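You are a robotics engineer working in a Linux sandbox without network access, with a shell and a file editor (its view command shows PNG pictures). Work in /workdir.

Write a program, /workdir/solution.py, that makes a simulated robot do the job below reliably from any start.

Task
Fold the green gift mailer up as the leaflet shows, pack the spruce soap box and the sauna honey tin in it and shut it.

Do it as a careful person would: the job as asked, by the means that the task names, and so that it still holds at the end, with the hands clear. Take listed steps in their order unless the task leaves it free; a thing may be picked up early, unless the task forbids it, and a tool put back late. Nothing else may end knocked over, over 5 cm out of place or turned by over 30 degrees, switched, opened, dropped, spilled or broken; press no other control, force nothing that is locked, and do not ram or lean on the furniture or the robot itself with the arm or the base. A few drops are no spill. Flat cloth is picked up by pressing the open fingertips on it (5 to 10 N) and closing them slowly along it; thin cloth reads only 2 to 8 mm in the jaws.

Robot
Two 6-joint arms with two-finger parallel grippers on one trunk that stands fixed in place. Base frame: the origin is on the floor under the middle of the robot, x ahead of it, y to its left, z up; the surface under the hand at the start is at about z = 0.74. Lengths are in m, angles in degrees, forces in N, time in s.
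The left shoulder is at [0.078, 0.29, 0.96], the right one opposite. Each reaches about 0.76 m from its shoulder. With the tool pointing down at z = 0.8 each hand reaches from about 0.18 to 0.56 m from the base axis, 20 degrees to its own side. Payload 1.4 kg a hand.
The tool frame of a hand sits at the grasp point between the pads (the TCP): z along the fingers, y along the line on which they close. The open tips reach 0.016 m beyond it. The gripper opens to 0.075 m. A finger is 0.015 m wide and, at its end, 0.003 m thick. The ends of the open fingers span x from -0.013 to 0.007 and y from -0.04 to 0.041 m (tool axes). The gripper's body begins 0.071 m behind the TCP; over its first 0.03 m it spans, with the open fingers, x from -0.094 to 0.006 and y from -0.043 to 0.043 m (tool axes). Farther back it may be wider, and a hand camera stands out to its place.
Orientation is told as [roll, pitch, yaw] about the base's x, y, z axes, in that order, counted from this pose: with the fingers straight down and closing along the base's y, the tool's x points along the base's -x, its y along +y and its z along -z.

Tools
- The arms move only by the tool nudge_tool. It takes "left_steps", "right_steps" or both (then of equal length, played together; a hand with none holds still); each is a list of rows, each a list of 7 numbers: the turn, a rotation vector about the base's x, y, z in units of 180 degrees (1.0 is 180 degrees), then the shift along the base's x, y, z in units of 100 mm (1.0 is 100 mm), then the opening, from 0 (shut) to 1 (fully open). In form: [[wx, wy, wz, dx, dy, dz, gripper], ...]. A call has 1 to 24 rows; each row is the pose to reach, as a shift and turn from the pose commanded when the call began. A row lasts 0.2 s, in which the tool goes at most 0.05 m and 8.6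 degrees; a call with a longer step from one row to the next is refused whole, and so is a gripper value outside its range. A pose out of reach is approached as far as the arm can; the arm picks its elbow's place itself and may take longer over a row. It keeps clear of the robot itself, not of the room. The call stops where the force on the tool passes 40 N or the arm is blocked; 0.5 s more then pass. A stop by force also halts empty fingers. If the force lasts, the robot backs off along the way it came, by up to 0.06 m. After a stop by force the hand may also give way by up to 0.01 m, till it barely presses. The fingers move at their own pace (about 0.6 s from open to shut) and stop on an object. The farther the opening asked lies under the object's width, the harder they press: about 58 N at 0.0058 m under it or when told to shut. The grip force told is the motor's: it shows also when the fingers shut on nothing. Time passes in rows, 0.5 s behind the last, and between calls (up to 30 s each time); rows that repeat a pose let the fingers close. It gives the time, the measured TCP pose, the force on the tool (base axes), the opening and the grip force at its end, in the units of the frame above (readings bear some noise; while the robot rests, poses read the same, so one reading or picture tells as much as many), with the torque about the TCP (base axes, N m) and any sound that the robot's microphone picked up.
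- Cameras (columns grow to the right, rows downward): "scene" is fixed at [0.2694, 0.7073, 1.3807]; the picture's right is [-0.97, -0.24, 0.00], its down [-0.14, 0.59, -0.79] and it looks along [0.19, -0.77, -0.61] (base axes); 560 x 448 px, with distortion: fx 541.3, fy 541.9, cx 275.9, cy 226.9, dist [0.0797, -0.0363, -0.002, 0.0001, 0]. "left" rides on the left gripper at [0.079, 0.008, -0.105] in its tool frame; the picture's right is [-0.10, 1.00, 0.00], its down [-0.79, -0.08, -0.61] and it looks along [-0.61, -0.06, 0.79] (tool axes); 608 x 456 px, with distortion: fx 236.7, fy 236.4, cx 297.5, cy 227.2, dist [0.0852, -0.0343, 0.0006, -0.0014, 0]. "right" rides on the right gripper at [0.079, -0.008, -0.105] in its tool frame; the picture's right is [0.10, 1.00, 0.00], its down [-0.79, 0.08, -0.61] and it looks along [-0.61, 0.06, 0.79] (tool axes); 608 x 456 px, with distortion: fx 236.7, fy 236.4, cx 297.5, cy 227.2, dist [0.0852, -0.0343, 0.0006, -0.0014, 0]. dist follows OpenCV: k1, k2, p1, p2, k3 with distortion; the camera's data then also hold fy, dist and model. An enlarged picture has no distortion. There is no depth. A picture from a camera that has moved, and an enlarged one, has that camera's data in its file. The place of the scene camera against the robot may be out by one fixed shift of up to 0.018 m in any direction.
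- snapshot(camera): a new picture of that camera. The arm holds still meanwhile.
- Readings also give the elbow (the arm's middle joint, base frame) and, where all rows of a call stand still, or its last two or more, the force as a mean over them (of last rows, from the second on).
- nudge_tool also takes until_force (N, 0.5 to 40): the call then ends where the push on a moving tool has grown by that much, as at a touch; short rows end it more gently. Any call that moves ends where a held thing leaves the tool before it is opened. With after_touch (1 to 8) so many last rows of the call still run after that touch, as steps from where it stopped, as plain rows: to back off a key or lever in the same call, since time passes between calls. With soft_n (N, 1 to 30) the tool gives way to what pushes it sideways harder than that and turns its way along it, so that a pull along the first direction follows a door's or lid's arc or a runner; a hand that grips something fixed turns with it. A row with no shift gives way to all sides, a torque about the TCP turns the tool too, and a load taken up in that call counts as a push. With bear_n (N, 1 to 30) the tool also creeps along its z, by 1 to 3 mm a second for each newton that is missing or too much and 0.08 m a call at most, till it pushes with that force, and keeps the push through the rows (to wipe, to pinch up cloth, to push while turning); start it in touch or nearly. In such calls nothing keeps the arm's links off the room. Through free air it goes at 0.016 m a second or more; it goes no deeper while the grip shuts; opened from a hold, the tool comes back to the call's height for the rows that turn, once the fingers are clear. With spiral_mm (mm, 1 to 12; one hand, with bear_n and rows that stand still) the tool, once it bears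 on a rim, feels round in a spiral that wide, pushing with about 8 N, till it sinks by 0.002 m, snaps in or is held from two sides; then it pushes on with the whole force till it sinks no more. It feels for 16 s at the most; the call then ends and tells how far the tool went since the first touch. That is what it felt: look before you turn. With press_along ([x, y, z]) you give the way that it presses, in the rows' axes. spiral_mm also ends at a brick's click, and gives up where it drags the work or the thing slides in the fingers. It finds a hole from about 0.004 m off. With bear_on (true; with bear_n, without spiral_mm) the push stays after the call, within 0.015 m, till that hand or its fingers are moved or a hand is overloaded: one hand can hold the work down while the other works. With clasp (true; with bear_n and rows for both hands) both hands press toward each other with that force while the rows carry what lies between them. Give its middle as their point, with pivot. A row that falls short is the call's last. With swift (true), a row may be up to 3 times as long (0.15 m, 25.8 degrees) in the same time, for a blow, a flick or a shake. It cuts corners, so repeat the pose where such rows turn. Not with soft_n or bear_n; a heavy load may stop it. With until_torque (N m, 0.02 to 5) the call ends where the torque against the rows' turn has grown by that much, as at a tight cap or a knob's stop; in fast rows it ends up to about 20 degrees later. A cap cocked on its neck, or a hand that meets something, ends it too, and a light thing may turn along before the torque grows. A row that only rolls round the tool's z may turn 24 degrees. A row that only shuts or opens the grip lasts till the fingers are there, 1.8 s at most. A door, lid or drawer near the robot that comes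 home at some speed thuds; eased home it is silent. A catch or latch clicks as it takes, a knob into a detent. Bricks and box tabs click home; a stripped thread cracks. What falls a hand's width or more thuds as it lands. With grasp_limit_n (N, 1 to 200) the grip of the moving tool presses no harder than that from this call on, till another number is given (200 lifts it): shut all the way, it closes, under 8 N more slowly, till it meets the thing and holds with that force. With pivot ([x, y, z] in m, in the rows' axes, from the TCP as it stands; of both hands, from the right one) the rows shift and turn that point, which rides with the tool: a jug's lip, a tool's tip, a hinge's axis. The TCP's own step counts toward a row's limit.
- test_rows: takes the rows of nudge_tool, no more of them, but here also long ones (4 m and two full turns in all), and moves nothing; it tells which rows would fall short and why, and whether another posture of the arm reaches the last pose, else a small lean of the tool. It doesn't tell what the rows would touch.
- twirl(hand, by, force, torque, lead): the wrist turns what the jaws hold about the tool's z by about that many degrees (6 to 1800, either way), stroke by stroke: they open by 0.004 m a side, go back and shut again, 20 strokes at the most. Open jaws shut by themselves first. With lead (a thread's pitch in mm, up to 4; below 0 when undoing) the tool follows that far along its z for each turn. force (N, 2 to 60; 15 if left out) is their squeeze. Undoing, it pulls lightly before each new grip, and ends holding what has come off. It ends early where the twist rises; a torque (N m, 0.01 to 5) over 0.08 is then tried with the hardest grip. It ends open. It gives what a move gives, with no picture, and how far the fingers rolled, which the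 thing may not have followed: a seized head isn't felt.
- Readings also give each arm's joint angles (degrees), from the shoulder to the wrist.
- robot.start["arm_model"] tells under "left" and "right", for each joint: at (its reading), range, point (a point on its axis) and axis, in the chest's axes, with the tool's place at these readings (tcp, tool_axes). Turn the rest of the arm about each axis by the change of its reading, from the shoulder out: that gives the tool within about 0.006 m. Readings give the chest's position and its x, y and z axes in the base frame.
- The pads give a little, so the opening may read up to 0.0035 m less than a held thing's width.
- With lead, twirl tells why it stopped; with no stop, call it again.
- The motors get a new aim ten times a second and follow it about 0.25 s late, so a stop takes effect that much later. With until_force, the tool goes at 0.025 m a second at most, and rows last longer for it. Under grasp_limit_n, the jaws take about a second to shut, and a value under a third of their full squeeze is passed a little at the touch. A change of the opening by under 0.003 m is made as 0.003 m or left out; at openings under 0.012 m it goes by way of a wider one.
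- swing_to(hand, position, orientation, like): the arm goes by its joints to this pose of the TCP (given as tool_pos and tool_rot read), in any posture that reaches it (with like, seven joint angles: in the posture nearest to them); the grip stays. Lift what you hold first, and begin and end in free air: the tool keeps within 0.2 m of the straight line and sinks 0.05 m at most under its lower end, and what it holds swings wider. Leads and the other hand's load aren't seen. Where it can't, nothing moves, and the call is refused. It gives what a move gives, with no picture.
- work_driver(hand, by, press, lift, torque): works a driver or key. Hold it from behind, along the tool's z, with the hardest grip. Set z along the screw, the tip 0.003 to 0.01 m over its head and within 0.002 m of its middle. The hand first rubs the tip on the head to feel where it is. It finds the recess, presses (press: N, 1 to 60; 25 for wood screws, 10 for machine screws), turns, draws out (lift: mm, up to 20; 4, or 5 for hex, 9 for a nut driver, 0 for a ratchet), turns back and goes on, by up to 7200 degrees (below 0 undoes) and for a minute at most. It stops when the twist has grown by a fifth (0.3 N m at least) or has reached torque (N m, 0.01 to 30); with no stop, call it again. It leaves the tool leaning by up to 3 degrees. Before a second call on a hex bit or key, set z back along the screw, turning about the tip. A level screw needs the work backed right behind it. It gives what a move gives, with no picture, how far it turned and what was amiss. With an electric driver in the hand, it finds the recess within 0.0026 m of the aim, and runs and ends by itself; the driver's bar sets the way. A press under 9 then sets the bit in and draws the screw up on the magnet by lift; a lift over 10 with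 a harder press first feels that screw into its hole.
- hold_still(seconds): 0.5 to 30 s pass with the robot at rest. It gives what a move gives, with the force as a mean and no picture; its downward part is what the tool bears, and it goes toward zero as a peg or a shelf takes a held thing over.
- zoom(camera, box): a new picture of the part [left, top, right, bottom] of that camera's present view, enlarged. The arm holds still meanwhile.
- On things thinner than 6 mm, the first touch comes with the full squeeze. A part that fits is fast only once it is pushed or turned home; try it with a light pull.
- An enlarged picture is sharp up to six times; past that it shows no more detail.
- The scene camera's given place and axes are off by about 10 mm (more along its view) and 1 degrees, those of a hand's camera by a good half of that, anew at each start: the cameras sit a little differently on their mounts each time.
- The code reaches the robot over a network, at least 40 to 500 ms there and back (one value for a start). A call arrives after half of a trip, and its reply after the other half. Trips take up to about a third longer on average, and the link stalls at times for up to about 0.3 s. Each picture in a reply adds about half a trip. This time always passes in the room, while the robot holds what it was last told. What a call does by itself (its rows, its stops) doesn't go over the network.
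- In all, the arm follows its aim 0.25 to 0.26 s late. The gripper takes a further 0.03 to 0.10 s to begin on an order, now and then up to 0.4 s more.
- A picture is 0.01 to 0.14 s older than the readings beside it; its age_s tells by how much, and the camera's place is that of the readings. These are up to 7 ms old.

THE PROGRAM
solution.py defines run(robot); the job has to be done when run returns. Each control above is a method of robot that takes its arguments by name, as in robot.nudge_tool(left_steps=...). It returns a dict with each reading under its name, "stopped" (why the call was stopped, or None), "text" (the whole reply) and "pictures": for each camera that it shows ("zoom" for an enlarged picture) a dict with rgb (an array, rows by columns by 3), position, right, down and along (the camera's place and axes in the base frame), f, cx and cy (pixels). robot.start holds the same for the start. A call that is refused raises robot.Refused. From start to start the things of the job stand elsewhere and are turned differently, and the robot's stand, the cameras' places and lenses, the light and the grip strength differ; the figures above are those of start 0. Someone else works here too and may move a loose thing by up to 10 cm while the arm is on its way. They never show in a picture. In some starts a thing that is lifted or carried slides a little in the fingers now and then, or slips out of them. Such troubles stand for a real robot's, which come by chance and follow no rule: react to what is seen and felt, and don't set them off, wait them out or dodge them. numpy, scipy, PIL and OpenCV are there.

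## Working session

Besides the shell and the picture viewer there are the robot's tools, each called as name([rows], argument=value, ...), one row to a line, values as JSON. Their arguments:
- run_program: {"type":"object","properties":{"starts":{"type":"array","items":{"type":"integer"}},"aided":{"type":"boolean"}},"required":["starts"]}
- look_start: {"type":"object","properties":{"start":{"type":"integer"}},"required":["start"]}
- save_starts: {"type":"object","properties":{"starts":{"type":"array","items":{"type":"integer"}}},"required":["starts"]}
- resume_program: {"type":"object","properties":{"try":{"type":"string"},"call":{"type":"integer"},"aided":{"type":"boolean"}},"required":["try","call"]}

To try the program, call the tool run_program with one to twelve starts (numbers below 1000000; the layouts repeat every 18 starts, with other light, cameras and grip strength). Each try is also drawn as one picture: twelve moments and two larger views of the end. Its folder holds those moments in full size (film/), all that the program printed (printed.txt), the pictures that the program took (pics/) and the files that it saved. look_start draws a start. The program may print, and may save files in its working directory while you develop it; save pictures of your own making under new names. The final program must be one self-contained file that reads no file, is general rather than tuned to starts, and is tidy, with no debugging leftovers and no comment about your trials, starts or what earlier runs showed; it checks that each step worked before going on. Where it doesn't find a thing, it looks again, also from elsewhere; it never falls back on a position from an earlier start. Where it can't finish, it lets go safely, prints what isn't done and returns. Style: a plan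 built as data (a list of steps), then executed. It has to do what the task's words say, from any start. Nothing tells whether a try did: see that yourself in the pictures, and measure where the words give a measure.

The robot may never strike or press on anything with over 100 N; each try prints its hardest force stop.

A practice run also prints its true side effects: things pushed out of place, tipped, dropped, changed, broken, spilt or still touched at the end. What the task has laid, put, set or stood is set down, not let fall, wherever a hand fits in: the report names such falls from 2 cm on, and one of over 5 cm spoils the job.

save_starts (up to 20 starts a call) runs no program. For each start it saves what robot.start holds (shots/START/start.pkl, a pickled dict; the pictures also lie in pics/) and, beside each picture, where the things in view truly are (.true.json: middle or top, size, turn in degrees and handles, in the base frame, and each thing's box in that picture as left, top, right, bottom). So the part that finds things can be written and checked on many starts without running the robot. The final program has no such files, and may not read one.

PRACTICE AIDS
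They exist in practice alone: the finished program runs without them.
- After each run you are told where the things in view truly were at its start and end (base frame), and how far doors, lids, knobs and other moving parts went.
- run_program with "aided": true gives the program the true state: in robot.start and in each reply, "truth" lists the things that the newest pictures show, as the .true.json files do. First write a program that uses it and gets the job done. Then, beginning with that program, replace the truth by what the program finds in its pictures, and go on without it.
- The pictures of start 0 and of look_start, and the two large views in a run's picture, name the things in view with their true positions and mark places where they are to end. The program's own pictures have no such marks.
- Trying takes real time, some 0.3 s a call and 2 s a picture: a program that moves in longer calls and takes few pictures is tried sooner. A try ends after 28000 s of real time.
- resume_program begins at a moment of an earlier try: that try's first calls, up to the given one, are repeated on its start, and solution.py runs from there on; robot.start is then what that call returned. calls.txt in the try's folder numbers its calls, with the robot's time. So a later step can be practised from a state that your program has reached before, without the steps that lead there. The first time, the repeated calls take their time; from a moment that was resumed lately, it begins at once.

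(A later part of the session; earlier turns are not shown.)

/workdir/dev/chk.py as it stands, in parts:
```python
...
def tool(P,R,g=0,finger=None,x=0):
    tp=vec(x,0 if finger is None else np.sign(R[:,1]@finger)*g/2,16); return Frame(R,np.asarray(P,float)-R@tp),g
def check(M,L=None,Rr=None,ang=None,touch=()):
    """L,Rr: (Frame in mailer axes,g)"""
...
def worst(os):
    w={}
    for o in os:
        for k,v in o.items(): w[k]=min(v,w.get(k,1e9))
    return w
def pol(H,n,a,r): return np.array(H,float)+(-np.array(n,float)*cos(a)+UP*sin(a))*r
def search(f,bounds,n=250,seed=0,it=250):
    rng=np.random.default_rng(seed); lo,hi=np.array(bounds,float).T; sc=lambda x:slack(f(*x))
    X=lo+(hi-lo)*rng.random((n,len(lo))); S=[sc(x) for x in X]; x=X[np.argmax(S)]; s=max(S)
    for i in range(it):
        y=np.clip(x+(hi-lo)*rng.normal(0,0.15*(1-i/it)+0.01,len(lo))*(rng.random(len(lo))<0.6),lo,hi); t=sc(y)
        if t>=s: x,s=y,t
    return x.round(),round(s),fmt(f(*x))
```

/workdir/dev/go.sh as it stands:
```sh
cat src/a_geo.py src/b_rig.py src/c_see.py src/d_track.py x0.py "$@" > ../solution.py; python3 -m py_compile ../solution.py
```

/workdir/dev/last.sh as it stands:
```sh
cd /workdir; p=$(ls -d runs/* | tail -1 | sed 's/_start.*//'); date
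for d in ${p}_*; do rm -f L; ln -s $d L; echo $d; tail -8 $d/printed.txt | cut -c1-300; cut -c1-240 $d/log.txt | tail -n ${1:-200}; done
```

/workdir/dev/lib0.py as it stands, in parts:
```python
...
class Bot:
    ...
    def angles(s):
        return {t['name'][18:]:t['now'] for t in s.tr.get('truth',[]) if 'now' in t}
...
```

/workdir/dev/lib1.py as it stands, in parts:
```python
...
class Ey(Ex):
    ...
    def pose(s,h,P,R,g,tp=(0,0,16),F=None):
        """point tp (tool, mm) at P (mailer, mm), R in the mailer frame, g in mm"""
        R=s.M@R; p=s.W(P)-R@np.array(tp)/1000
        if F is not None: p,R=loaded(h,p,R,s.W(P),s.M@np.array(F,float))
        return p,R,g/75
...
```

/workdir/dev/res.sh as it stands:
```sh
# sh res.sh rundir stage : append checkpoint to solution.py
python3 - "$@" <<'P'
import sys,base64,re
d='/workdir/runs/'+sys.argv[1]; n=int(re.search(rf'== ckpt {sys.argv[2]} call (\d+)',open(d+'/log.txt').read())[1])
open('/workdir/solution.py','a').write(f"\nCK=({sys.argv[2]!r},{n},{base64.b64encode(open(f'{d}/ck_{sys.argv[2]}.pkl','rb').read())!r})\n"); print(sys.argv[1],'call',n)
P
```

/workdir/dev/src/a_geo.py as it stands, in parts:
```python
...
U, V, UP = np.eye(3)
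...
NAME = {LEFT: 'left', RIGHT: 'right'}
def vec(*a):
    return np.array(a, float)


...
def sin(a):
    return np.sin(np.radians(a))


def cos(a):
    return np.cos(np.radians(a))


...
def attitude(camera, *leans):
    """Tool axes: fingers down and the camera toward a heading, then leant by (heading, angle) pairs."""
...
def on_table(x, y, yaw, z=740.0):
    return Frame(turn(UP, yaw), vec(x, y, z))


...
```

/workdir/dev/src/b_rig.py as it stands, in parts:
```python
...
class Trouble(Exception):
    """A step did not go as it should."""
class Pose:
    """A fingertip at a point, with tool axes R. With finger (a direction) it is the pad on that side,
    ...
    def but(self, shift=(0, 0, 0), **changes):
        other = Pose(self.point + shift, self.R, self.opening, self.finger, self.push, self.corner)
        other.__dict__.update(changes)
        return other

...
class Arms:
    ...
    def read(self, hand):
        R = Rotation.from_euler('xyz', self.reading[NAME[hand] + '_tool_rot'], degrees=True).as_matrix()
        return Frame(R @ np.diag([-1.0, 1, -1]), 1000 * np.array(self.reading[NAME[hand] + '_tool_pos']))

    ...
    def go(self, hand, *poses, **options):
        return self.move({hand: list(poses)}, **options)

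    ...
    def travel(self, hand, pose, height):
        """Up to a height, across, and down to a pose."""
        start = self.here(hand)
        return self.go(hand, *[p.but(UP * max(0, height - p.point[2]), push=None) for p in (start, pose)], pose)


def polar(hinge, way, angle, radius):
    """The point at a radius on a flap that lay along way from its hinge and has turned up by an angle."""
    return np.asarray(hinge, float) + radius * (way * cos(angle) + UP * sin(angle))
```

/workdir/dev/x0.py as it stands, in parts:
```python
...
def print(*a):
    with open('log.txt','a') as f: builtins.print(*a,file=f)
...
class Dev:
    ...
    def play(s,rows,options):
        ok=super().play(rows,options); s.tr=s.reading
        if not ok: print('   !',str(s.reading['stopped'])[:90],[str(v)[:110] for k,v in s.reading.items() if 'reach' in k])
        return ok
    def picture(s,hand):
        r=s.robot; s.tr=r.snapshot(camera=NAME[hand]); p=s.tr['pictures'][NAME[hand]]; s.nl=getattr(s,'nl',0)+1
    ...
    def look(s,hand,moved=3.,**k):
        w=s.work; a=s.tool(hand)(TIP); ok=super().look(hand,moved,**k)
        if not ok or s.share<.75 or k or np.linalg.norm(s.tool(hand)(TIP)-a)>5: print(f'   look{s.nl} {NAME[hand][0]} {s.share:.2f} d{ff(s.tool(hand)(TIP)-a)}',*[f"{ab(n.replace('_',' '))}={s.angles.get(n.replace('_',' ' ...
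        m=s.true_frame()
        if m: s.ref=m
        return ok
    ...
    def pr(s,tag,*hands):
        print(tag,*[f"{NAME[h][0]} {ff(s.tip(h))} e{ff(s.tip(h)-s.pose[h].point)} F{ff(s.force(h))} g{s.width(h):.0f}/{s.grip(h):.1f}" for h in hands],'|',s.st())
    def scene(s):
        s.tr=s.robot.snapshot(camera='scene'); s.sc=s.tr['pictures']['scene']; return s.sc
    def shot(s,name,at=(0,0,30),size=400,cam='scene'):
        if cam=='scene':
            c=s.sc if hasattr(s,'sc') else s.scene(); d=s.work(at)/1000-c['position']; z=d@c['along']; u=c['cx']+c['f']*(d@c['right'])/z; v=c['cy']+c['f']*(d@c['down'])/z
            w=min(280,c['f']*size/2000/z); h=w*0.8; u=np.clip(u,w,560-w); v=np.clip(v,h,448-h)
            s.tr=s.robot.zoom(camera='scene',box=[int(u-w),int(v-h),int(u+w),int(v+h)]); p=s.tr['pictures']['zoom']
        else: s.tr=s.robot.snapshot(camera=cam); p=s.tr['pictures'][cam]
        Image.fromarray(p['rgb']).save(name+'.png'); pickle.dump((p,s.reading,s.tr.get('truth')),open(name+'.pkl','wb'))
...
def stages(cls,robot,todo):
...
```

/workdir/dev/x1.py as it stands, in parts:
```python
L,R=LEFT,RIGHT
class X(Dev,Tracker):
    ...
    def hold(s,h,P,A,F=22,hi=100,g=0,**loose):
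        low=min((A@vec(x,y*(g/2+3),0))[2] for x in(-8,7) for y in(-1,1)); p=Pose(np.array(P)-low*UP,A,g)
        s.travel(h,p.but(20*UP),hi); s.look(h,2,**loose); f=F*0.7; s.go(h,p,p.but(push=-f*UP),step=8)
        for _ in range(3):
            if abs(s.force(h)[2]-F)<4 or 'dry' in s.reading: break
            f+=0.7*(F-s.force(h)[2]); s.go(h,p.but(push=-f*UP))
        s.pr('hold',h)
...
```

```bash
cd /workdir/dev; cat e8.py; cat chk.py; cat dry.py; cat s1.py; ls ../runs | tail -8; cat ../runs/027_start13/log.txt
```

```text
def run(robot):
    b=X(robot); b.work=b.true_frame()
    park={h:Pose(b.work.inv((300,300*h,950)),attitude(150*h),75) for h in NAME}
    for h in NAME:
        b.go(-h,park[-h])
        for i,(P,c,le,g) in enumerate([((0,60,150),160,(90,10),75),((-60,60,70),90,(180,12),40),((-40,70,70),90,(90,20),0),((0,180,60),180,(90,15),60),((0,60,60),180,(90,35),20),
            ((40,60,60),110,(80,32),0),((40,80,120),180,(180,25),75),((0,200,120),120,(0,0),75),((0,60,150),160,(90,10),75)]):
            b.go(h,Pose(vec(*P)*(1,h,1),attitude(c*h,(le[0]*h,le[1])),g)); b.shot(f'{NAME[h]}{i}',cam=NAME[h])
    b.go(h,park[h]); b.shot('scene',cam='scene',size=2000)
exec(open('/workdir/dev/src/a_geo.py').read())
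from scipy.spatial import cKDTree
np.set_printoptions(precision=1,suppress=True,linewidth=200)
GX=np.load('/workdir/dev/guard_x.npy').reshape(-1,7); LK=[0,1,1,1,2,2,3]
def segd(a0,a1,b0,b1):
    d1=a1-a0; d2=b1-b0; r=a0-b0
    a=(d1*d1).sum(-1)+1e-12; e=(d2*d2).sum(-1)+1e-12; f=(d2*r).sum(-1); c=(d1*r).sum(-1); b=(d1*d2).sum(-1)
    s=np.clip((b*f-c*e)/(a*e-b*b+1e-14),0,1); t=np.clip((b*s+f)/e,0,1); s=np.clip((b*t-c)/a,0,1)
    return np.linalg.norm(r+d1*s[...,None]-d2*t[...,None],axis=-1)
def caps(h,T):
    q=joints(h,T)
    if q is None: return None
    _,P,A=arm_at(h,q); n=A[1]; d3=unit(P[3]-P[2]); d4=unit(P[4]-P[3]); x0=-h*A[4]; R=T.R; z=R[:,2]
    F=np.array([(P[3],np.cross(n,d3),h*n,d3),(P[4],x0,h*n,d4),(P[4],x0,h*np.cross(z,x0),z),(T.t,R[:,0],h*R[:,1],z)])[LK]
    a=F[:,0]+np.einsum('kij,ki->kj',F[:,1:],GX[:,:3]); b=F[:,0]+np.einsum('kij,ki->kj',F[:,1:],GX[:,3:6])
    return np.vstack([a,P[2]]),np.vstack([b,P[3]]),np.r_[GX[:,6],33]
def guard(c1,c2): return (segd(c1[0][:,None],c1[1][:,None],c2[0][None],c2[1][None])-c1[2][:,None]-c2[2][None]).min()
_c={}
def cloud(g,h=1):
    g=round(g/2)*2
    if (g,h) in _c: return _c[g,h]
    P=[]
    for z in (16,12,8,2,-4,-10,-18,-26,-35,-44,-55):
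        xl=np.interp(-z,[-16,8,28,43,53],[-8,-27,-45,-64,-95]); t=np.interp(-z,[-16,8,55],[3,7,25])
        for x in np.linspace(xl,7,2+int((7-xl)/14)):
            for y in (g/2,g/2+t): P+=[(x,y,z),(x,-y,z)]
    w=max(41,g/2+25)
    for z in (-71,-92):
        for x in np.linspace(-94,6,7):
            for y in np.linspace(-41,41,6): P.append((x,y,z))
    for x in np.linspace(-94,6,7): P+=[(x,w,-70),(x,-w,-70)]
    for z in range(-105,-196,-18):
        for a in range(0,360,36): P.append((-43.7+30*cos(a),30*sin(a),z))
    for x in range(-10,80,12): P+=[(x,8*h+d,-120+e) for d in(-7,7) for e in(-7,7)]
    P+=[(88+a,8*h+b,-116+c) for a in(-14,14) for b in(-14,14) for c in(-14,14)]
    _c[g,h]=np.array(P,float); return _c[g,h]
def platform(P,c):
    f=lambda X:np.linalg.norm(np.maximum(np.stack([X[:,0]-134,X[:,2]-844],-1),0),axis=-1)
    return min(f(P).min()-28,(np.minimum(f(c[0]),f(c[1]))-c[2])[1:6].min()-25)
POLY={k:np.array(v[3],float) for k,v in PANELS.items()}
def paneld(Q,poly):
    a=poly; d=np.roll(poly,-1,0)-a; r=Q[:,None,:2]-a; t=np.clip((r*d).sum(-1)/(d*d).sum(-1),0,1); e=np.linalg.norm(r-t[...,None]*d,axis=-1).min(1)
    y=r[...,1]; cr=((y>0)!=(y-d[:,1]>0))&(r[...,0]<y*d[:,0]/np.where(d[:,1]==0,1e-9,d[:,1])); ins=cr.sum(1)%2==1
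    return np.hypot(np.where(ins,0,e),Q[:,2]-1.5)-1.5
def card(Pm,Pt,fr,touch=()):
    """min distance hand cloud (mailer frame) to panels; touched panels count only for points >30 mm behind the tip"""
    o={}; far=Pt[:,2]<-14
    for k,F in fr.items():
        Q=F.inv(Pm[far] if k in touch or abs(F.R[2,2]-1)<1e-3 else Pm); o[k]=paneld(Q,POLY[k]).min()
    o['table']=Pm[far,2].min(); k=min(o,key=o.get); return o[k],k
def tool(P,R,g=0,finger=None,x=0):
    tp=vec(x,0 if finger is None else np.sign(R[:,1]@finger)*g/2,16); return Frame(R,np.asarray(P,float)-R@tp),g
def check(M,L=None,Rr=None,ang=None,touch=()):
    """L,Rr: (Frame in mailer axes,g)"""
    o={}; cs={}; Ps={}; fr=folded(ang) if ang is not None else None
    if fr and 'root' in ang: fr={k:fr[ang['root']].inv@v for k,v in fr.items()}
    for h,t in ((1,L),(-1,Rr)):
        if t is None: continue
        n='LR'[h<0]; T=M@t[0]; o['j'+n]=joint_room(h,T); c=caps(h,T)
        if c is None: continue
        cs[h]=c; Pt=cloud(t[1],h); Ps[h]=T(Pt); o['p'+n]=platform(Ps[h],c)
        if fr: d,k=card(t[0](Pt),Pt,fr,touch); o[f'c{n}:{k}']=d
    if len(cs)==2: o['guard']=guard(cs[1],cs[-1]); o['hh']=cKDTree(Ps[1]).query(Ps[-1])[0].min()-3
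    return o
NEED={'j':6,'p':15,'c':10,'g':22,'h':18}
def slack(o): return min((v-NEED[k[0]])*(2 if k[0]=='j' else 1) for k,v in o.items())
def fmt(o): return ' '.join(f'{k}={v:.0f}' for k,v in o.items() if v<NEED[k[0]]+25)
def worst(os):
    w={}
    for o in os:
        for k,v in o.items(): w[k]=min(v,w.get(k,1e9))
    return w
def pol(H,n,a,r): return np.array(H,float)+(-np.array(n,float)*cos(a)+UP*sin(a))*r
def search(f,bounds,n=250,seed=0,it=250):
    rng=np.random.default_rng(seed); lo,hi=np.array(bounds,float).T; sc=lambda x:slack(f(*x))
    X=lo+(hi-lo)*rng.random((n,len(lo))); S=[sc(x) for x in X]; x=X[np.argmax(S)]; s=max(S)
    for i in range(it):
        y=np.clip(x+(hi-lo)*rng.normal(0,0.15*(1-i/it)+0.01,len(lo))*(rng.random(len(lo))<0.6),lo,hi); t=sc(y)
        if t>=s: x,s=y,t
    return x.round(),round(s),fmt(f(*x))
"""dry run: python3 dry.py x y yaw  -> clearances per nudge call"""
import sys,builtins,traceback
src=open('/workdir/solution.py').read(); exec(open('/workdir/dev/chk.py').read()); S={}; exec(src,S)
S['print']=lambda *a:None
S['Dev'].shot=lambda *a,**k:None; S['Dev'].scene=lambda *a:None
def _init(self,robot):
    S['Arms'].__init__(self,robot); self.state=np.zeros(25); self.state[22:]=robot.m; self.work=S['on_table'](*robot.m); self.angles={}; self.share=1; self.rest={h:np.zeros(6) for h in NAME}
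Tk=S['Tracker']; Tk.__init__=_init; Tk.as_true=Tk.as_read=lambda s,h,t:t; Tk.look=lambda *a,**k:True; S['Dev'].look=Tk.look
_ld=S['loaded']; S['loaded']=lambda h,t,at,F:(FJ.append(joint_room(h,_ld(h,t,at,F))),t)[1]; FJ=[]
class Fake:
    Refused=Exception
    def __init__(s,x,y,yaw):
        s.T={1:Frame(attitude(180),(300,145,973)),-1:Frame(attitude(180),(320,-95,953))}; s.g={1:75,-1:75}; s.t=0; s.m=(x,y,yaw); s.start=s.rd(); s.seen={}
    def rd(s):
        r={'stopped':None,'clock':s.t,'truth':[{'name':'green gift mailer','centre':[s.m[0]/1000,s.m[1]/1000,.741],'yaw':s.m[2]-90,'tilt':0}],'dry':1}
        for h,n in NAME.items():
            r[n+'_tool_pos']=s.T[h].t/1000; r[n+'_tool_rot']=Rotation.from_matrix(s.T[h].R@np.diag([-1.,1,-1])).as_euler('xyz',degrees=True)
            r[n+'_grip_width']=s.g[h]/1000; r[n+'_grip_force']=99; r[n+'_ft_force']=np.array([0,0,9.])
        return r
    def nudge_tool(s,**kw):
        T0=dict(s.T); os=[]; fr=[f for f in traceback.extract_stack() if f.filename=='<string>' and f.name not in('play','move','go','<genexpr>','travel')]
        f=sys._getframe()
        while f.f_code.co_name!='move': f=f.f_back
        A=f.f_locals['self']; M=Frame(A.work.R,A.work.t)
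        for i in range(len(kw.get('left_steps') or kw.get('right_steps'))):
            for h,n in NAME.items():
                if n+'_steps' in kw: r=np.array(kw[n+'_steps'][i]); s.T[h]=Frame(turn(r[:3],180)@T0[h].R,T0[h].t+100*r[3:6]); s.g[h]=75*r[6]
            o=check(M,(M.inv@s.T[1],s.g[1]),(M.inv@s.T[-1],s.g[-1]),getattr(A,'expect',A.angles),getattr(A,'touch',())); s.t+=.2
            if FJ: o['jload']=min(FJ); FJ.clear()
            os.append(o)
        s.t+=.7; key='>'.join(f'{f.name}:{f.lineno}' for f in fr[-2:]); s.seen[key]=worst(os+[s.seen.get(key,{})])
        return s.rd()
R=Fake(*map(float,sys.argv[1:4])); S['run'](R); lim=float(sys.argv[4]) if len(sys.argv)>4 else 0
for k,o in R.seen.items():
    b=' '.join(f'{n}={v:.0f}' for n,v in o.items() if v<NEED[n[0]]+lim)
    if b: print(k,b)
print('time',round(R.t))
exec(open('chk.py').read())
for pose,cl in [((350,-170,-20),90),((365,-150,-10),90),((350,-150,-35),90),((360,-120,-60),-90),((380,-110,-90),-90)]:
  M=on_table(*pose)
  for amax in (42,70):
    def f(vl,ll,vr,cam,az,t):
      Rr=tool((80,vl+vr,3),attitude(cam,(az,t)))
      return worst([check(M,tool(pol((54,vl,0),U,a,r),attitude(cl,(180,12),(90,ll)),40,-U),Rr,{'back':a,'root':'back'},('front','back')) for a,r in [(0,178),(amax/2,168),(amax,148)]])
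    print(pose,amax,search(f,[(-30,70),(-15,15),(-70,0),(-260,-30),(-180,30),(0,35)],n=60,it=150))
022_start13
023_start11
023_start13
024_start13
025_start13
025_start2
026_start13
027_start13
   look1 r 0.89 d-354,126,-734 |  M-10,-3,0 y-3 t0
   look3 r 0.93 d5,-2,-1 | 
== ckpt begin call 5 t=2.9
   look5 r 0.93 d-6,4,2 | 
hold r 77,-20,2 e-5,-5,-5 F-1,-0,29 g0/45.1 | 
   look6 l 0.90 d-3,6,1 | 
push1 8.0 -4.7 l -112,55,3 e2,5,7 F-7,-2,4 g41/4.0 | 
   ! None ['row 10 (row 10: the arm would meet the other arm; short by 0.013 m and 1.0 degrees)']
arc l -50,58,131 e-10,8,-8 F-7,5,1 g40/1.5 | B=47 F=8 lo=4 ro=3 M18,1,41 y0 t48
down l -116,49,32 e6,-1,2 F0,0,2 g66/0.0 | B=15 lo=3 ro=3 M3,1,15 y0 t15
== ckpt first call 16 t=19.6
a25 l -91,50,46 e3,3,-4 F-3,-1,-1 g67/1.7 | B=24 lo=4 ro=4 M5,1,22 y0 t24
a40 l -50,43,85 e20,-4,-1 F-2,0,-0 g66/0.8 | B=44 F=4 lo=4 ro=5 M16,2,38 y0 t44
a55 l -16,43,118 e22,-4,2 F-5,3,-2 g41/1.2 | B=58 F=6 lo=4 ro=2 M27,0,47 y0 t59
a72 l 28,43,141 e22,-4,3 F-6,2,-2 g41/0.7 | B=77 F=5 lbe=-3 lo=4 ro=2 M44,0,55 y0 t77
pinch l 15,45,134 e8,-2,-5 F4,-6,-1 g2/59.8 | B=70 F=6 lbe=-3 lo=3 ro=2 M37,0,52 y0 t71
low l -40,43,38 e14,-7,2 F-1,-1,3 g2/60.0 | B=31 F=82 M14,1,5 y-1 t4
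   look7 r 0.76 d-11,-6,-2 F=84 B=27 L=-0 | B=31 F=82 M14,1,4 y-1 t4
== ckpt second call 25 t=29.2
   ! None ['row 5 (row 5: the arm would meet the other arm; short by 0.008 m and 0.0 degrees)']
   look8 r 0.73 d-1,-1,0 | B=31 F=82 M0,0,4 y0 t4
hold r 15,-62,4 e-0,-4,-3 F-1,-1,25 g0/46.1 | B=31 F=86 M0,0,2 y0 t1
open l -56,62,44 e2,-3,-3 F-8,3,-1 g40/1.3 | B=30 F=86 M2,-0,0 y0 t0
over95 l -35,66,47 e15,1,0 F-4,2,0 g40/1.2 | B=30 F=97 M8,1,0 y-4 t0
over115 l -19,65,41 e16,0,-1 F-8,3,1 g40/1.8 | B=30 F=119 M9,2,0 y-4 t0
over135 l -9,65,33 e13,-0,-1 F-7,2,6 g40/1.5 | B=30 F=136 lfe=-2 rfe=-2 M9,2,0 y-4 t0
over155 l -6,65,27 e7,-0,6 F-6,3,18 g40/1.6 | B=30 F=142 lfe=-13 rfe=-13 M9,2,0 y-4 t0
over175 l -7,65,17 e2,-0,12 F-2,3,30 g40/0.8 | B=30 F=149 lfe=-32 rfe=-32 M9,2,0 y-4 t0
over190 l -6,63,5 e4,-2,12 F-1,2,31 g40/0.4 | B=30 F=162 lfe=-78 rfe=-78 M9,2,0 y-4 t0
back150 l -3,61,21 e12,-4,-3 F3,-1,3 g40/0.0 | B=30 F=156 lfe=-66 rfe=-66 M9,2,0 y-4 t0
back120 l -21,62,36 e10,-3,-4 F3,-2,0 g40/0.4 | B=30 F=124 lfe=-38 rfe=-38 M9,2,0 y-4 t0
back90 l -46,61,42 e8,-4,-4 F4,-3,-1 g40/0.1 | B=30 F=88 lfe=-38 rfe=-38 M9,2,0 y-4 t0
back60 l -70,61,37 e6,-4,-4 F4,-2,-1 g40/0.1 | B=30 F=85 lfe=-38 rfe=-38 M9,2,0 y-4 t0
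off l -44,56,82 e14,-9,-4 F-0,-0,-2 g40/0.1 | B=30 F=86 lfe=-38 rfe=-38 M9,2,0 y-4 t0
== ckpt over call 42 t=46.5
again100 l -28,62,47 e19,-3,1 F-6,2,-0 g40/0.7 | B=30 F=108 lfe=-38 rfe=-38 M9,2,0 y-4 t0
again120 l -13,62,39 e19,-3,-1 F-8,2,2 g40/0.7 | B=30 F=128 lfe=-38 rfe=-38 M9,2,0 y-4 t0
again140 l -3,62,29 e16,-3,-1 F-6,2,3 g40/0.6 | B=30 F=145 lfe=-38 rfe=-38 M9,2,0 y-4 t0
rev70 l -52,60,44 e17,-5,1 F4,-3,-1 g60/0.6 | B=30 F=79 lfe=-34 rfe=-34 M7,1,0 y-3 t0
rev50 l -54,59,42 e29,-6,6 F5,-0,1 g60/2.2 | B=30 F=79 lfe=-34 rfe=-34 M7,1,0 y-3 t0
rev30 l -55,57,35 e38,-8,11 F6,0,4 g60/3.1 | B=30 F=79 lfe=-33 rfe=-34 M6,1,0 y-3 t0
rev70 l -53,57,48 e16,-8,4 F-3,2,2 g60/0.0 | B=30 F=80 lfe=-33 rfe=-35 M5,1,0 y-2 t0
rev110 l -25,58,46 e13,-7,3 F-2,2,1 g60/0.0 | B=30 F=80 lfe=-33 rfe=-35 M5,1,0 y-2 t0
== ckpt rev call 53 t=56.6
```

View /workdir/runs/027_start13/a3.png

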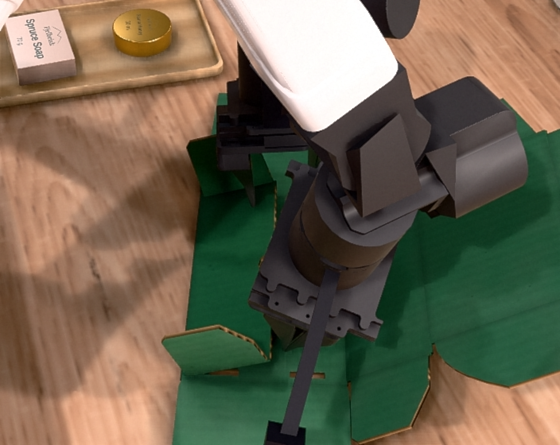

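View /workdir/start0/pics/000_scene.png

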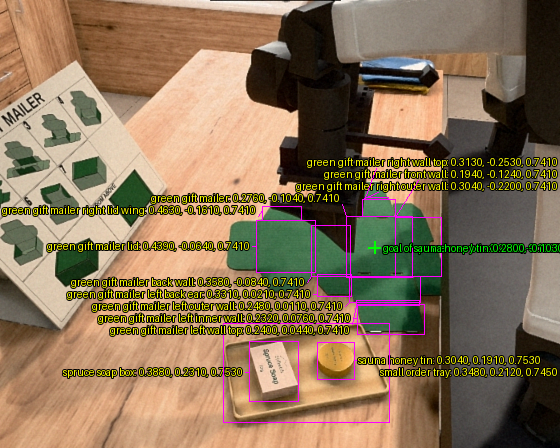

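```bash
cd /workdir/dev; cat > s2.py <<'E'
exec(open('chk.py').read())
M=on_table(355,-135,-16)
def htool(P,A,g):
    low=min((A@vec(x,y*(g/2+3),0))[2] for x in(-8,7) for y in(-1,1)); return tool(np.array(P)-low*UP,A,g)
# back over-fold: L holds strip, R hooks tuck
def f(vl,cam,t,vr,camr,azr,tr):
    Lh=htool((-10,vl,3),attitude(cam,(cam,t)),60); os=[]
    for B,r in [(30,224),(60,205),(90,190),(115,185),(140,150)]:
        A=attitude(camr,(azr,tr),(0,{30:0,60:0,90:12,115:20,140:0}[B]))
        P=pol((54,vr,0),-U,B,r) if B>60 else pol((54,vr,0),-U,B,218)+A[:,2]*20
        os.append(check(M,Lh,tool(P,A,0),{'front':70,'back':B},('tuck','lid')))
    return worst(os)
print(search(f,[(140,200),(60,180),(0,40),(-60,50),(-260,-60),(-180,0),(0,35)],n=100,it=300))
def f(vl,ll,ur,vr,cam,az,t):
    Rr=htool((ur,vr,3),attitude(cam,(az,t)),0)
    return worst([check(M,tool(pol((-54,vl,0),U,a,45),attitude(90,(90,ll)),30,-U),Rr,{'back':30,'front':a},('front','left front ear')) for a in (85,115,145)])
print(search(f,[(30,70),(0,30),(10,40),(-75,-30),(-260,-30),(-180,30),(0,40)],n=100,it=300))
E
python3 s2.py; python3 - <<'E'
import json,glob,numpy as np
for s in range(18):
    t=json.load(open(glob.glob(f'/workdir/shots/{s}/pics/*scene*.true.json')[0])); t=t if isinstance(t,list) else t.get('things',t)
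    o={x['name']:x for x in t}
    tr=o.get('small order tray')
    if tr: print(s,np.round(np.array(tr['centre'][:2])*1000),tr['yaw'],tr['size'],[ (k[:6],np.round(np.array(o[k]['centre'][:2])*1000).tolist(),o[k].get('yaw')) for k in o if k in('spruce soap box','sauna honey tin')])
E
```

```text
(array([ 179.,   86.,   39.,  -60., -184., -114.,   27.]), -2, 'cL:left inner=27 jR=27 cR:tuck=8 cL:left wing=18 cR:right wing=8')
(array([  68.,    0.,   24.,  -74., -205.,  -83.,   17.]), 6, 'jL=22 cL:front=16 cR:back=16 guard=46 hh=31')
0 [348. 212.] 115.0 [0.13, 0.22, 0.011] [('spruce', [388.0, 231.0], 119.0), ('sauna ', [304.0, 191.0], 109.0)]
4 [375. 176.] -9.0 [0.13, 0.22, 0.011] [('spruce', [368.0, 132.0], -5.0), ('sauna ', [383.0, 224.0], -15.0)]
5 [391. 289.] 30.0 [0.13, 0.22, 0.011] [('spruce', [413.0, 250.0], 34.0), ('sauna ', [367.0, 331.0], 24.0)]
6 [297. 277.] 19.0 [0.13, 0.22, 0.011] [('spruce', [312.0, 234.0], 23.0), ('sauna ', [282.0, 322.0], 13.0)]
7 [356. 272.] -84.0 [0.13, 0.22, 0.011] [('spruce', [311.0, 267.0], -80.0), ('sauna ', [403.0, 278.0], -90.0)]
8 [322. 186.] -44.0 [0.13, 0.22, 0.011] [('spruce', [290.0, 154.0], -40.0), ('sauna ', [355.0, 221.0], -50.0)]
10 [362. 218.] -129.0 [0.13, 0.22, 0.011] [('spruce', [327.0, 246.0], -125.0), ('sauna ', [400.0, 188.0], -135.0)]
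11 [349. 193.] -58.0 [0.13, 0.22, 0.011] [('spruce', [311.0, 170.0], -54.0), ('sauna ', [390.0, 219.0], -64.0)]
12 [565. 317.] -118.0 [0.13, 0.22, 0.011] [('spruce', [525.0, 338.0], -114.0), ('sauna ', [607.0, 294.0], -124.0)]
13 [315. 179.] -95.0 [0.13, 0.22, 0.011] [('spruce', [270.0, 183.0], -91.0), ('sauna ', [363.0, 175.0], -101.0)]
16 [338. 251.] -103.0 [0.13, 0.22, 0.011] [('spruce', [294.0, 262.0], -99.0), ('sauna ', [385.0, 240.0], -109.0)]
```

```bash
cd /workdir/dev; cat >> chk.py <<'E'
def htool(P,A,g):
    low=min((A@vec(x,y*(g/2+3),0))[2] for x in(-8,7) for y in(-1,1)); return tool(np.array(P)-low*UP,A,g)
def att(s,c,*le): return attitude(s*c,*[(s*a,b) for a,b in le])
def two(M,s,work,hold,ang,touch=()): return check(M,*((work,hold) if s>0 else (hold,work)),ang,touch)
E
cat > s3.py <<'E'
exec(open('chk.py').read())
M=on_table(355,-135,-16)
for s in (1,-1):
  n=NAME[s]; o=NAME[-s]
  for w,wall in ((-1,'front'),(1,'back')):
    def f(vh,ch,th,cam,o0,u0,o1,u1):
        H=htool((0,-s*vh,3),att(s,-90+ch,(-90+ch,th)),60); os=[]
        for E,k in [(-20,0),(30,0.0),(80,0.5),(135,1)]:
            A=att(s,cam,(90,o0+(o1-o0)*k),(180,u0+(u1-u0)*k)); P=vec(w*(57-40*sin(E)),s*(85+40*cos(E)),10)
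            ang={'front':72,'back':72,f'{n} {wall} ear':max(E+12,0),f'{o} front ear':60,f'{o} back ear':60}
            r=two(M,s,tool(P,A,0),H,ang,(f'{n} {wall} ear',)); os.append({a:b+(10 if a.endswith(f'{n} {wall} ear') else 0) for a,b in r.items()})
        return worst(os)
    print(n,wall,search(f,[(20,60),(-25,25),(0,35),(100,240),(0,45),(-10,30),(0,45),(-10,35)],n=80,it=250))
E
python3 s3.py
```

```text
left front (array([ 28.,  -1.,  10., 214.,  45.,  29.,  41.,  17.]), 9, 'pL=38 cL:left front ear=20 cR:front=19 hh=32')
left back (array([ 30.,  -2.,  32., 229.,  18.,  30.,  37.,  34.]), 3, 'cL:left back ear=13 cR:front=15 cL:left wing=13')
right front (array([ 57.,  -5.,   6., 240.,  36.,  -5.,  23.,  11.]), 4, 'jL=29 cL:lid=16 jR=21 pR=40 cR:right front ear=14 hh=31')
right back (array([ 30.,  -2.,  32., 229.,  18.,  30.,  37.,  34.]), 3, 'cL:front=15 jR=13 pR=32 cR:right back ear=13 cR:right wing=13')
```

```bash
cd /workdir/dev; sed -i '/^def over(b):/,$d' x1.py; cat > e7.py <<'E'
def att(s,c,*le): return attitude(s*c,*[(s*a,t) for a,t in le])
def lift(b,h,d):
    b.go(h,b.pose[h].but(push=None),b.pose[h].but(d,push=None))
def over(b):
    b.touch=('front','back','tuck','lid')
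    b.hold(R,(24,-72,3),attitude(-195,(-83,20)),27,hi=90); b.scene()
    H=vec(-54,66,1.5); p=Pose(polar(H,-U,85,45),attitude(90,(90,8)),30,-U)
    b.go(L,p.but(opening=20),p)
    b.go(L,*[p.but(point=polar(H,-U,a,45),push=3*vec(sin(a),0,cos(a))) for a in (95,110,125,140,150)]); b.pr('over',L)
    b.go(L,*[p.but(point=polar(H,-U,a,45)) for a in (130,110,90)],p.but(point=polar(H,-U,75,45),opening=50),p.but(point=polar(H,-U,75,45)+UP*45,opening=50)); b.pr('off',L)
    b.angles['front']=70
def back(b):
    lift(b,R,(0,-30,100))
    b.hold(L,(-10,179,3),attitude(88,(88,35)),25,hi=100,g=60,front=10,back=10)
    H=vec(54,-50,1.5); B0=b.angles['back']; b.expect={'front':70}
    def P(B,r,t=0,deep=0):
        A=attitude(-184,(-114,25),(0,t)); return Pose(polar(H,U,B,r)+A[:,2]*deep,A,0,corner=7)
    b.go(R,P(B0,240).but((0,-60,30)),P(B0,245,0,30)); b.look(R,2,back=5,lid=5); b.scene(); B0=b.angles['back']
    b.go(R,P(B0,240,0,28),P(B0,218,0,22),P(B0+12,218,0,22)); b.pr('hook',R)
    b.go(R,P(60,218,0,22),P(75,195,6),P(90,195,12)); b.pr('90',R)
    b.go(R,*[P(a,190,t) for a,t in((105,15),(120,15),(135,10))]); b.pr('135',R)
    b.go(R,*[P(a,190,t) for a,t in((145,5),(155,0))]); b.pr('155',R); b.shot('a1')
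    b.go(R,*[P(a,r,t) for a,r,t in((135,190,10),(110,190,15),(85,195,15),(65,200,15),(62,245,5))]); b.pr('ret',R); b.shot('a2')
    b.angles['back']=68; del b.expect
    b.go(R,P(62,245,5).but((0,-120,0)),Pose((0,-180,130),att(R,180,(90,20)),0))
    lift(b,L,(0,30,100))
def brace(b,h,**k):
    b.hold(h,(0,35*h,3),att(h,90,(90,24)),25,hi=90,g=60,**k)
def ear(b,s,w):
    def P(E,k,z=10):
        A=att(s,200,(90,25),(180,10)) if w<0 else att(s,215,(90,25+10*k),(180,28+4*k))
        return Pose(vec(w*(57-40*sin(E)),s*(85+40*cos(E)),z),A,0)
    n=f"{NAME[s]} {'front' if w<0 else 'back'} ear"; b.touch=(n,)
    p=P(-35,0).but(s*V*7); o=p.but(-p.R[:,2]*80+s*V*25)
    b.travel(s,o,110); b.look(s,2,front=5,back=5); b.scene(); b.go(s,p.but(s*V*25),p); b.pr('at',s)
    b.expect={**b.angles,n:140}
    for E,k in ((10,0),(50,.2),(90,.5),(130,1)):
        b.go(s,P(E-20,k),P(E,k).but(push=2.5*vec(-w*cos(E),-s*sin(E),0))); b.pr(f'E{E}',s)
    b.expect={**b.angles,n:0}; q=P(130,1); b.go(s,q,q.but(-q.R[:,2]*100)); b.pr('out',s); b.angles[n]=60; del b.expect
def earsL(b):
    brace(b,R,front=10,back=10,lid=5); ear(b,L,-1); b.shot('a3'); ear(b,L,1); b.shot('a4')
def earsR(b):
    lift(b,R,(0,-45,100)); b.go(L,Pose((0,80,120),att(L,120,(90,24)),60)); b.go(R,Pose((0,-170,120),att(R,180,(90,20)),0))
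    brace(b,L); ear(b,R,-1); ear(b,R,1); b.shot('a5')
def run(robot): stages(X,robot,[begin,first,second,over,back,earsL,earsR])
E
sh go.sh x1.py e7.py; python3 dry.py 362 -136 -17; sh res.sh 027_start13 second
```

```text
first:701>f:652 guard=13
back:731>f:652 jR=-99
back:732>f:652 jR=-7
ear:748>f:652 pR=-28 cR:right back ear=1 cR:right front ear=2 cL:left back ear=1 cL:left front ear=2
ear:751>f:652 pR=-24 cR:right front ear=4 cL:left front ear=4
ear:752>f:652 pR=11 cR:right front ear=5 cL:left front ear=5
time 110
027_start13 call 25
```

```bash
cd /workdir/dev; sed -i "s/'<genexpr>','travel')/'<genexpr>','travel','f','stages','run')/" dry.py
python3 - <<'E'
s=open('e7.py').read()
s=s.replace("A=att(s,200,(90,25),(180,10)) if w<0","A=att(s,235,(90,32-7*k),(180,-5+15*k)) if w<0").replace("p=P(-35,0).but(s*V*7)","p=P(-25,0).but(s*V*3)")
s=s.replace("P(B0,240).but((0,-60,30)),P(B0,245,0,30))","P(B0,200).but((0,-60,30)),P(B0,236),P(B0,238,0,26))").replace("P(B0,240,0,28)","P(B0,236,0,26)")
open('e7.py','w').write(s)
E
sh go.sh x1.py e7.py; python3 dry.py 362 -136 -17; sh res.sh 027_start13 second
```

```text
first:701 guard=13
back:731 jR=-0
back:732 jR=4
earsL:754>ear:748 cL:left back ear=3 cL:left front ear=2
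earsL:754>ear:751 cL:left front ear=4
earsL:754>ear:752 cL:left front ear=5
earsR:757>ear:748 cR:right back ear=3 cR:right front ear=2
earsR:757>ear:751 cR:right front ear=4
earsR:757>ear:752 pR=11 cR:right front ear=5
time 113
027_start13 call 25
```

```bash
cd /workdir/dev; sed -i 's/attitude(-184,(-114,25),(0,t))/attitude(-184,(-125,28),(0,t))/; s/def P(B,r,t=0,deep=0)/def P(B,r,t=0,deep=0)/' e7.py; sed -i 's/((105,15),(120,15),(135,10))/((105,20),(120,20),(135,15))/; s/P(75,195,6),P(90,195,12)/P(75,195,10),P(90,195,17)/; s/((135,190,10),(110,190,15),(85,195,15),(65,200,15),(62,245,5))/((135,190,15),(110,190,20),(85,195,20),(65,200,15),(62,245,5))/' e7.py; sh go.sh x1.py e7.py; python3 dry.py 362 -136 -17 | grep back:; sh res.sh 027_start13 second
```

```text
027_start13 call 25
```

resume_program(try="027_start13", call=25, aided=true)

```text
start 13: the program ran to its end; ended at 75 s after 33 calls; force stops 1, the hardest at 40 N; side effects: gift box is still touched; picture: runs/028_start13/film.png
truly, at the start (base frame, m): green gift mailer middle [0.351, -0.133, 0.741], turned -106.0 degrees; spruce soap box middle [0.27, 0.183, 0.753], turned -91.0 degrees; green gift mailer inside top [0.355, -0.134, 0.743], turned -106.0 degrees; sauna honey tin middle [0.363, 0.175, 0.753], turned -101.0 degrees; green gift mailer front wall middle [0.27, -0.11, 0.741], turned to 0.0 degrees (shut 90.0, open 0.0); green gift mailer left front ear middle [0.3, -0.006, 0.741], turned to -0.0 degrees (shut 90.0, open 0.0); green gift mailer left outer wall middle [0.383, -0.018, 0.741], turned to -0.0 degrees (shut 90.0, open 0.0); green gift mailer back wall middle [0.432, -0.156, 0.741], turned to -0.0 degrees (shut 90.0, open 0.0); green gift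 mailer right front ear middle [0.241, -0.215, 0.741], turned to -0.0 degrees (shut 90.0, open 0.0); green gift mailer right outer wall middle [0.318, -0.247, 0.741], turned to -0.0 degrees (shut 90.0, open 0.0); green gift mailer left wall top middle [0.392, 0.014, 0.741], turned to 0.0 degrees (shut 90.0, open 0.0); green gift mailer left back ear middle [0.46, -0.051, 0.741], turned to 0.0 degrees (shut 90.0, open 0.0); small order tray middle [0.315, 0.179, 0.745], turned -95.0 degrees; green gift mailer right wall top middle [0.309, -0.28, 0.741], turned to 0.0 degrees (shut 90.0, open 0.0); green gift mailer right back ear middle [0.401, -0.26, 0.741], turned to 0.0 degrees (shut 90.0, open 0.0); green gift mailer left inner wall middle [0.401, 0.046, 0.741], turned to 0.0 degrees (shut 90.0, open 0.0)
truly, at the end (base frame, m): green gift mailer middle [0.414, -0.147, 0.741], turned -134.0 degrees; spruce soap box middle [0.27, 0.183, 0.753], turned -91.0 degrees; green gift mailer inside top [0.416, -0.15, 0.743], turned -134.0 degrees; sauna honey tin middle [0.363, 0.175, 0.753], turned -101.0 degrees; green gift mailer front wall middle [0.36, -0.095, 0.764], turned to 46.9 degrees (shut 90.0, open 0.0); green gift mailer left front ear middle [0.437, -0.017, 0.763], turned to -0.0 degrees (shut 90.0, open 0.0); green gift mailer left inner wall middle [0.544, -0.014, 0.742], turned to 0.0 degrees (shut 90.0, open 0.0); green gift mailer left wall top middle [0.521, -0.038, 0.742], turned to -0.0 degrees (shut 90.0, open 0.0); green gift mailer right outer wall middle [0.33, -0.232, 0.742], turned to 0.3 degrees (shut 90.0, open 0.0); green gift mailer right front ear middle [0.285, -0.173, 0.763], turned to -0.0 degrees (shut 90.0, open 0.0); green gift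 mailer left outer wall middle [0.497, -0.062, 0.742], turned to 0.0 degrees (shut 90.0, open 0.0); green gift mailer back wall middle [0.472, -0.204, 0.755], turned to 25.6 degrees (shut 90.0, open 0.0); green gift mailer right wall top middle [0.306, -0.256, 0.742], turned to -0.0 degrees (shut 90.0, open 0.0); green gift mailer right back ear middle [0.395, -0.281, 0.754], turned to 1.1 degrees (shut 90.0, open 0.0); green gift mailer right inner wall middle [0.283, -0.28, 0.742], turned to -0.0 degrees (shut 90.0, open 0.0); green gift mailer left back ear middle [0.547, -0.125, 0.754], turned to -0.1 degrees (shut 90.0, open 0.0)
truly, parts that move: green gift mailer front wall turns from 90 (shut) to 0 (open) degrees: 0 at the start, 0 to 84.8 on the way, 46.9 at the end; green gift mailer left front ear turns from 90 (shut) to 0 (open) degrees: -0 at the start, -0 to -0 on the way, -0 at the end; green gift mailer left outer wall turns from 90 (shut) to 0 (open) degrees: -0 at the start, -0 to 4.1 on the way, 0 at the end; green gift mailer back wall turns from 90 (shut) to 0 (open) degrees: -0 at the start, -0 to 77.1 on the way, 25.6 at the end; green gift mailer right front ear turns from 90 (shut) to 0 (open) degrees: -0 at the start, -0 to -0 on the way, -0 at the end; green gift mailer right outer wall turns from 90 (shut) to 0 (open) degrees: -0 at the start, -0 to 4.7 on the way, 0.3 at the end; green gift mailer left wall top turns from 90 (shut) to 0 (open) degrees: 0 at the start, 0 to 0 on the way, -0 at the end; green gift mailer left back ear turns from 90 (shut) to 0 (open) degrees: 0 at the start, -3.3 to 0 on the way, -0.1 at the end
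```

```bash
cd /workdir/dev; sh last.sh
```

```text
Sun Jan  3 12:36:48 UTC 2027
runs/028_start13
   look8 r 0.67 d-2,3,2 | B=31 F=82 M1,-1,4 y0 t4
hold r 19,-76,2 e-5,-4,-3 F-1,1,29 g0/45.9 | B=31 F=85 M-1,1,2 y0 t2
   ! stopped in row 2 (right hand): the force on the tool passed its limit at 40 N (the reading []
over l -14,70,24 e1,4,-0 F-6,3,2 g30/0.6 | B=29 F=69 M48,4,1 y-26 t0
off l -58,63,85 e8,-3,-5 F1,0,-1 g50/0.0 | B=29 F=47 M49,4,0 y-27 t0
== ckpt over call 32 t=40.4
   look9 l 0.78 d-121,-51,1 F=52 B=30 | B=29 F=47 M49,4,1 y-27 t0
   ! None ['row 12 (row 12: joint 4 at its end (1 is at the shoulder); short by 0.007 m and 1.0 degrees)']
   ! None ['row 1 (row 1: joint 4 at its end (1 is at the shoulder); short by 0.02 m and 5.0 degrees)']
   ! None ["row 1 (row 1: the arm can't take that pose from this posture; short by 0.022 m and 4.0 degrees)"]
   ! None ["row 1 (row 1: the arm can't take that pose from this posture; short by 0.022 m and 4.0 degrees)"]
hold l -58,170,6 e-48,-9,-1 F4,2,-0 g61/0.0 | B=28
   look10 r 0.95 d-4,6,1 B=26 L=2 | B=28 F=47
hook r 213,-17,137 e-19,25,20 F4,3,-0 g0/0.0 | B=26 F=47
90 r 39,-30,214 e-15,20,18 F2,1,0 g0/0.2 | B=26 F=47
135 r -103,-31,157 e-22,19,21 F2,3,0 g0/0.0 | B=26 F=47
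155 r -143,-37,101 e-25,13,19 F0,0,1 g0/0.1 | B=26 F=47
ret r 149,-26,238 e-20,24,20 F-0,-0,-1 g0/0.0 | B=26 F=47
   ! None ["row 1 (row 1: the arm can't take that pose from this posture; short by 0.022 m and 4.0 degrees)"]
== ckpt back call 51 t=66.7
   look11 r 0.87 d3,-2,-1 F=49 B=63 L=2 | B=26 F=47
hold r -27,-43,6 e-27,-8,0 F1,2,25 g60/0.0 | B=26 F=47
   ! None ['row 1 (row 1: joint 4 at its end (1 is at the shoulder); short by 0.006 m and 0.0 degrees)']
TROUBLE the left arm is stretched too far to tell where it looks
```

```bash
cd /workdir; sed -n 1,14p L/calls.txt | cut -c1-260; sed -n 24,34p L/calls.txt | cut -c1-260; grep -i -m3 "passed its limit" L/*.txt | cut -c1-500
```

```text
1 0.1 s snapshot
2 0.5 s snapshot
3 2.9 s nudge_tool
4 3.0 s snapshot
5 3.2 s snapshot
6 5.8 s nudge_tool
7 5.9 s snapshot
8 8.2 s nudge_tool
9 11.3 s nudge_tool
10 11.4 s snapshot
11 11.6 s snapshot
12 12.9 s nudge_tool
13 14.5 s nudge_tool
14 15.3 s nudge_tool
24 29.3 s zoom
25 29.6 s snapshot
26 33.1 s nudge_tool
27 33.2 s snapshot
28 35.8 s nudge_tool
29 35.9 s snapshot
30 36.8 s nudge_tool
31 38.6 s nudge_tool
32 40.4 s nudge_tool
33 42.0 s nudge_tool
34 44.1 s nudge_tool
L/log.txt:   ! stopped in row 2 (right hand): the force on the tool passed its limit at 40 N (the reading []
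```

```bash
cd /workdir/dev; python3 - <<'E'
s=open('e7.py').read()
s=s.replace("b.go(L,p.but(opening=20),p)","b.go(L,b.pose[L].but(opening=25)); b.go(L,p)").replace("(-83,20)),27,","(-83,20)),23,").replace("(88,35)),25,","(88,35)),23,").replace("(90,24)),25,","(90,24)),23,")
open('e7.py','w').write(s)
s=open('x0.py').read()
s=s.replace("if 'reach' in k])\n","if 'reach' in k])\n        if not ok and getattr(s,'strict',0): raise Trouble('cut')\n")
open('x0.py','w').write(s)
s=open('e7.py').read()
s=s.replace("b.touch=('front','back','tuck','lid')","b.touch=('front','back','tuck','lid'); b.strict=1")
open('e7.py','w').write(s)
E
sh go.sh x1.py e7.py; sh res.sh 027_start13 second
```

```text
027_start13 call 25
```

resume_program(try="027_start13", call=25, aided=true)

```text
start 13: the program ran to its end; ended at 127 s after 74 calls; force stops 0; side effects: gift box is still touched; picture: runs/029_start13/film.png
truly, at the start (base frame, m): green gift mailer middle [0.351, -0.133, 0.741], turned -106.0 degrees; spruce soap box middle [0.27, 0.183, 0.753], turned -91.0 degrees; green gift mailer inside top [0.355, -0.134, 0.743], turned -106.0 degrees; sauna honey tin middle [0.363, 0.175, 0.753], turned -101.0 degrees; green gift mailer front wall middle [0.27, -0.11, 0.741], turned to 0.0 degrees (shut 90.0, open 0.0); green gift mailer left front ear middle [0.3, -0.006, 0.741], turned to -0.0 degrees (shut 90.0, open 0.0); green gift mailer left outer wall middle [0.383, -0.018, 0.741], turned to -0.0 degrees (shut 90.0, open 0.0); green gift mailer back wall middle [0.432, -0.156, 0.741], turned to -0.0 degrees (shut 90.0, open 0.0); green gift mailer right front ear middle [0.241, -0.215, 0.741], turned to -0.0 degrees (shut 90.0, open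 0.0); green gift mailer right outer wall middle [0.318, -0.247, 0.741], turned to -0.0 degrees (shut 90.0, open 0.0); green gift mailer left wall top middle [0.392, 0.014, 0.741], turned to 0.0 degrees (shut 90.0, open 0.0); green gift mailer left back ear middle [0.46, -0.051, 0.741], turned to 0.0 degrees (shut 90.0, open 0.0); small order tray middle [0.315, 0.179, 0.745], turned -95.0 degrees; green gift mailer right wall top middle [0.309, -0.28, 0.741], turned to 0.0 degrees (shut 90.0, open 0.0); green gift mailer right back ear middle [0.401, -0.26, 0.741], turned to 0.0 degrees (shut 90.0, open 0.0); green gift mailer left inner wall middle [0.401, 0.046, 0.741], turned to 0.0 degrees (shut 90.0, open 0.0)
truly, at the end (base frame, m): green gift mailer middle [0.379, -0.134, 0.741], turned -111.0 degrees; spruce soap box middle [0.27, 0.183, 0.753], turned -91.0 degrees; green gift mailer inside top [0.383, -0.136, 0.743], turned -111.0 degrees; sauna honey tin middle [0.363, 0.175, 0.753], turned -101.0 degrees; green gift mailer right front ear middle [0.297, -0.201, 0.778], turned to 73.5 degrees (shut 90.0, open 0.0); green gift mailer left back ear middle [0.465, -0.066, 0.778], turned to 67.2 degrees (shut 90.0, open 0.0); green gift mailer back wall middle [0.448, -0.161, 0.765], turned to 48.8 degrees (shut 90.0, open 0.0); green gift mailer left outer wall middle [0.421, -0.023, 0.742], turned to 0.0 degrees (shut 90.0, open 0.0); green gift mailer left front ear middle [0.362, -0.027, 0.778], turned to 67.9 degrees (shut 90.0, open 0.0); green gift mailer front wall middle [0.312, -0.109, 0.766], turned to 53.4 degrees (shut 90.0, open 0.0); green gift mailer right outer wall middle [0.337, -0.245, 0.742], turned to 0.1 degrees (shut 90.0, open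 0.0); green gift mailer right wall top middle [0.325, -0.277, 0.742], turned to 0.1 degrees (shut 90.0, open 0.0); green gift mailer right inner wall middle [0.313, -0.308, 0.742], turned to -0.0 degrees (shut 90.0, open 0.0); green gift mailer right back ear middle [0.409, -0.262, 0.763], turned to -1.4 degrees (shut 90.0, open 0.0); green gift mailer lid middle [0.494, -0.178, 0.831], turned to 8.3 degrees (shut 90.0, open 0.0); green gift mailer left inner wall middle [0.445, 0.04, 0.742], turned to 0.3 degrees (shut 90.0, open 0.0)
truly, parts that move: green gift mailer front wall turns from 90 (shut) to 0 (open) degrees: 0 at the start, 0 to 137.2 on the way, 53.4 at the end; green gift mailer left front ear turns from 90 (shut) to 0 (open) degrees: -0 at the start, -3.9 to 135.4 on the way, 67.9 at the end; green gift mailer left outer wall turns from 90 (shut) to 0 (open) degrees: -0 at the start, -0.5 to 0.9 on the way, 0 at the end; green gift mailer back wall turns from 90 (shut) to 0 (open) degrees: -0 at the start, -0 to 79.9 on the way, 48.8 at the end; green gift mailer right front ear turns from 90 (shut) to 0 (open) degrees: -0 at the start, -3.9 to 146 on the way, 73.5 at the end; green gift mailer right outer wall turns from 90 (shut) to 0 (open) degrees: -0 at the start, -0 to 0.9 on the way, 0.1 at the end; green gift mailer left wall top turns from 90 (shut) to 0 (open) degrees: 0 at the start, -0.3 to 0 on the way, 0 at the end; green gift mailer left back ear turns from 90 (shut) to 0 (open) degrees: 0 at the start, -7.7 to 133.8 on the way, 67.2 at the end
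```

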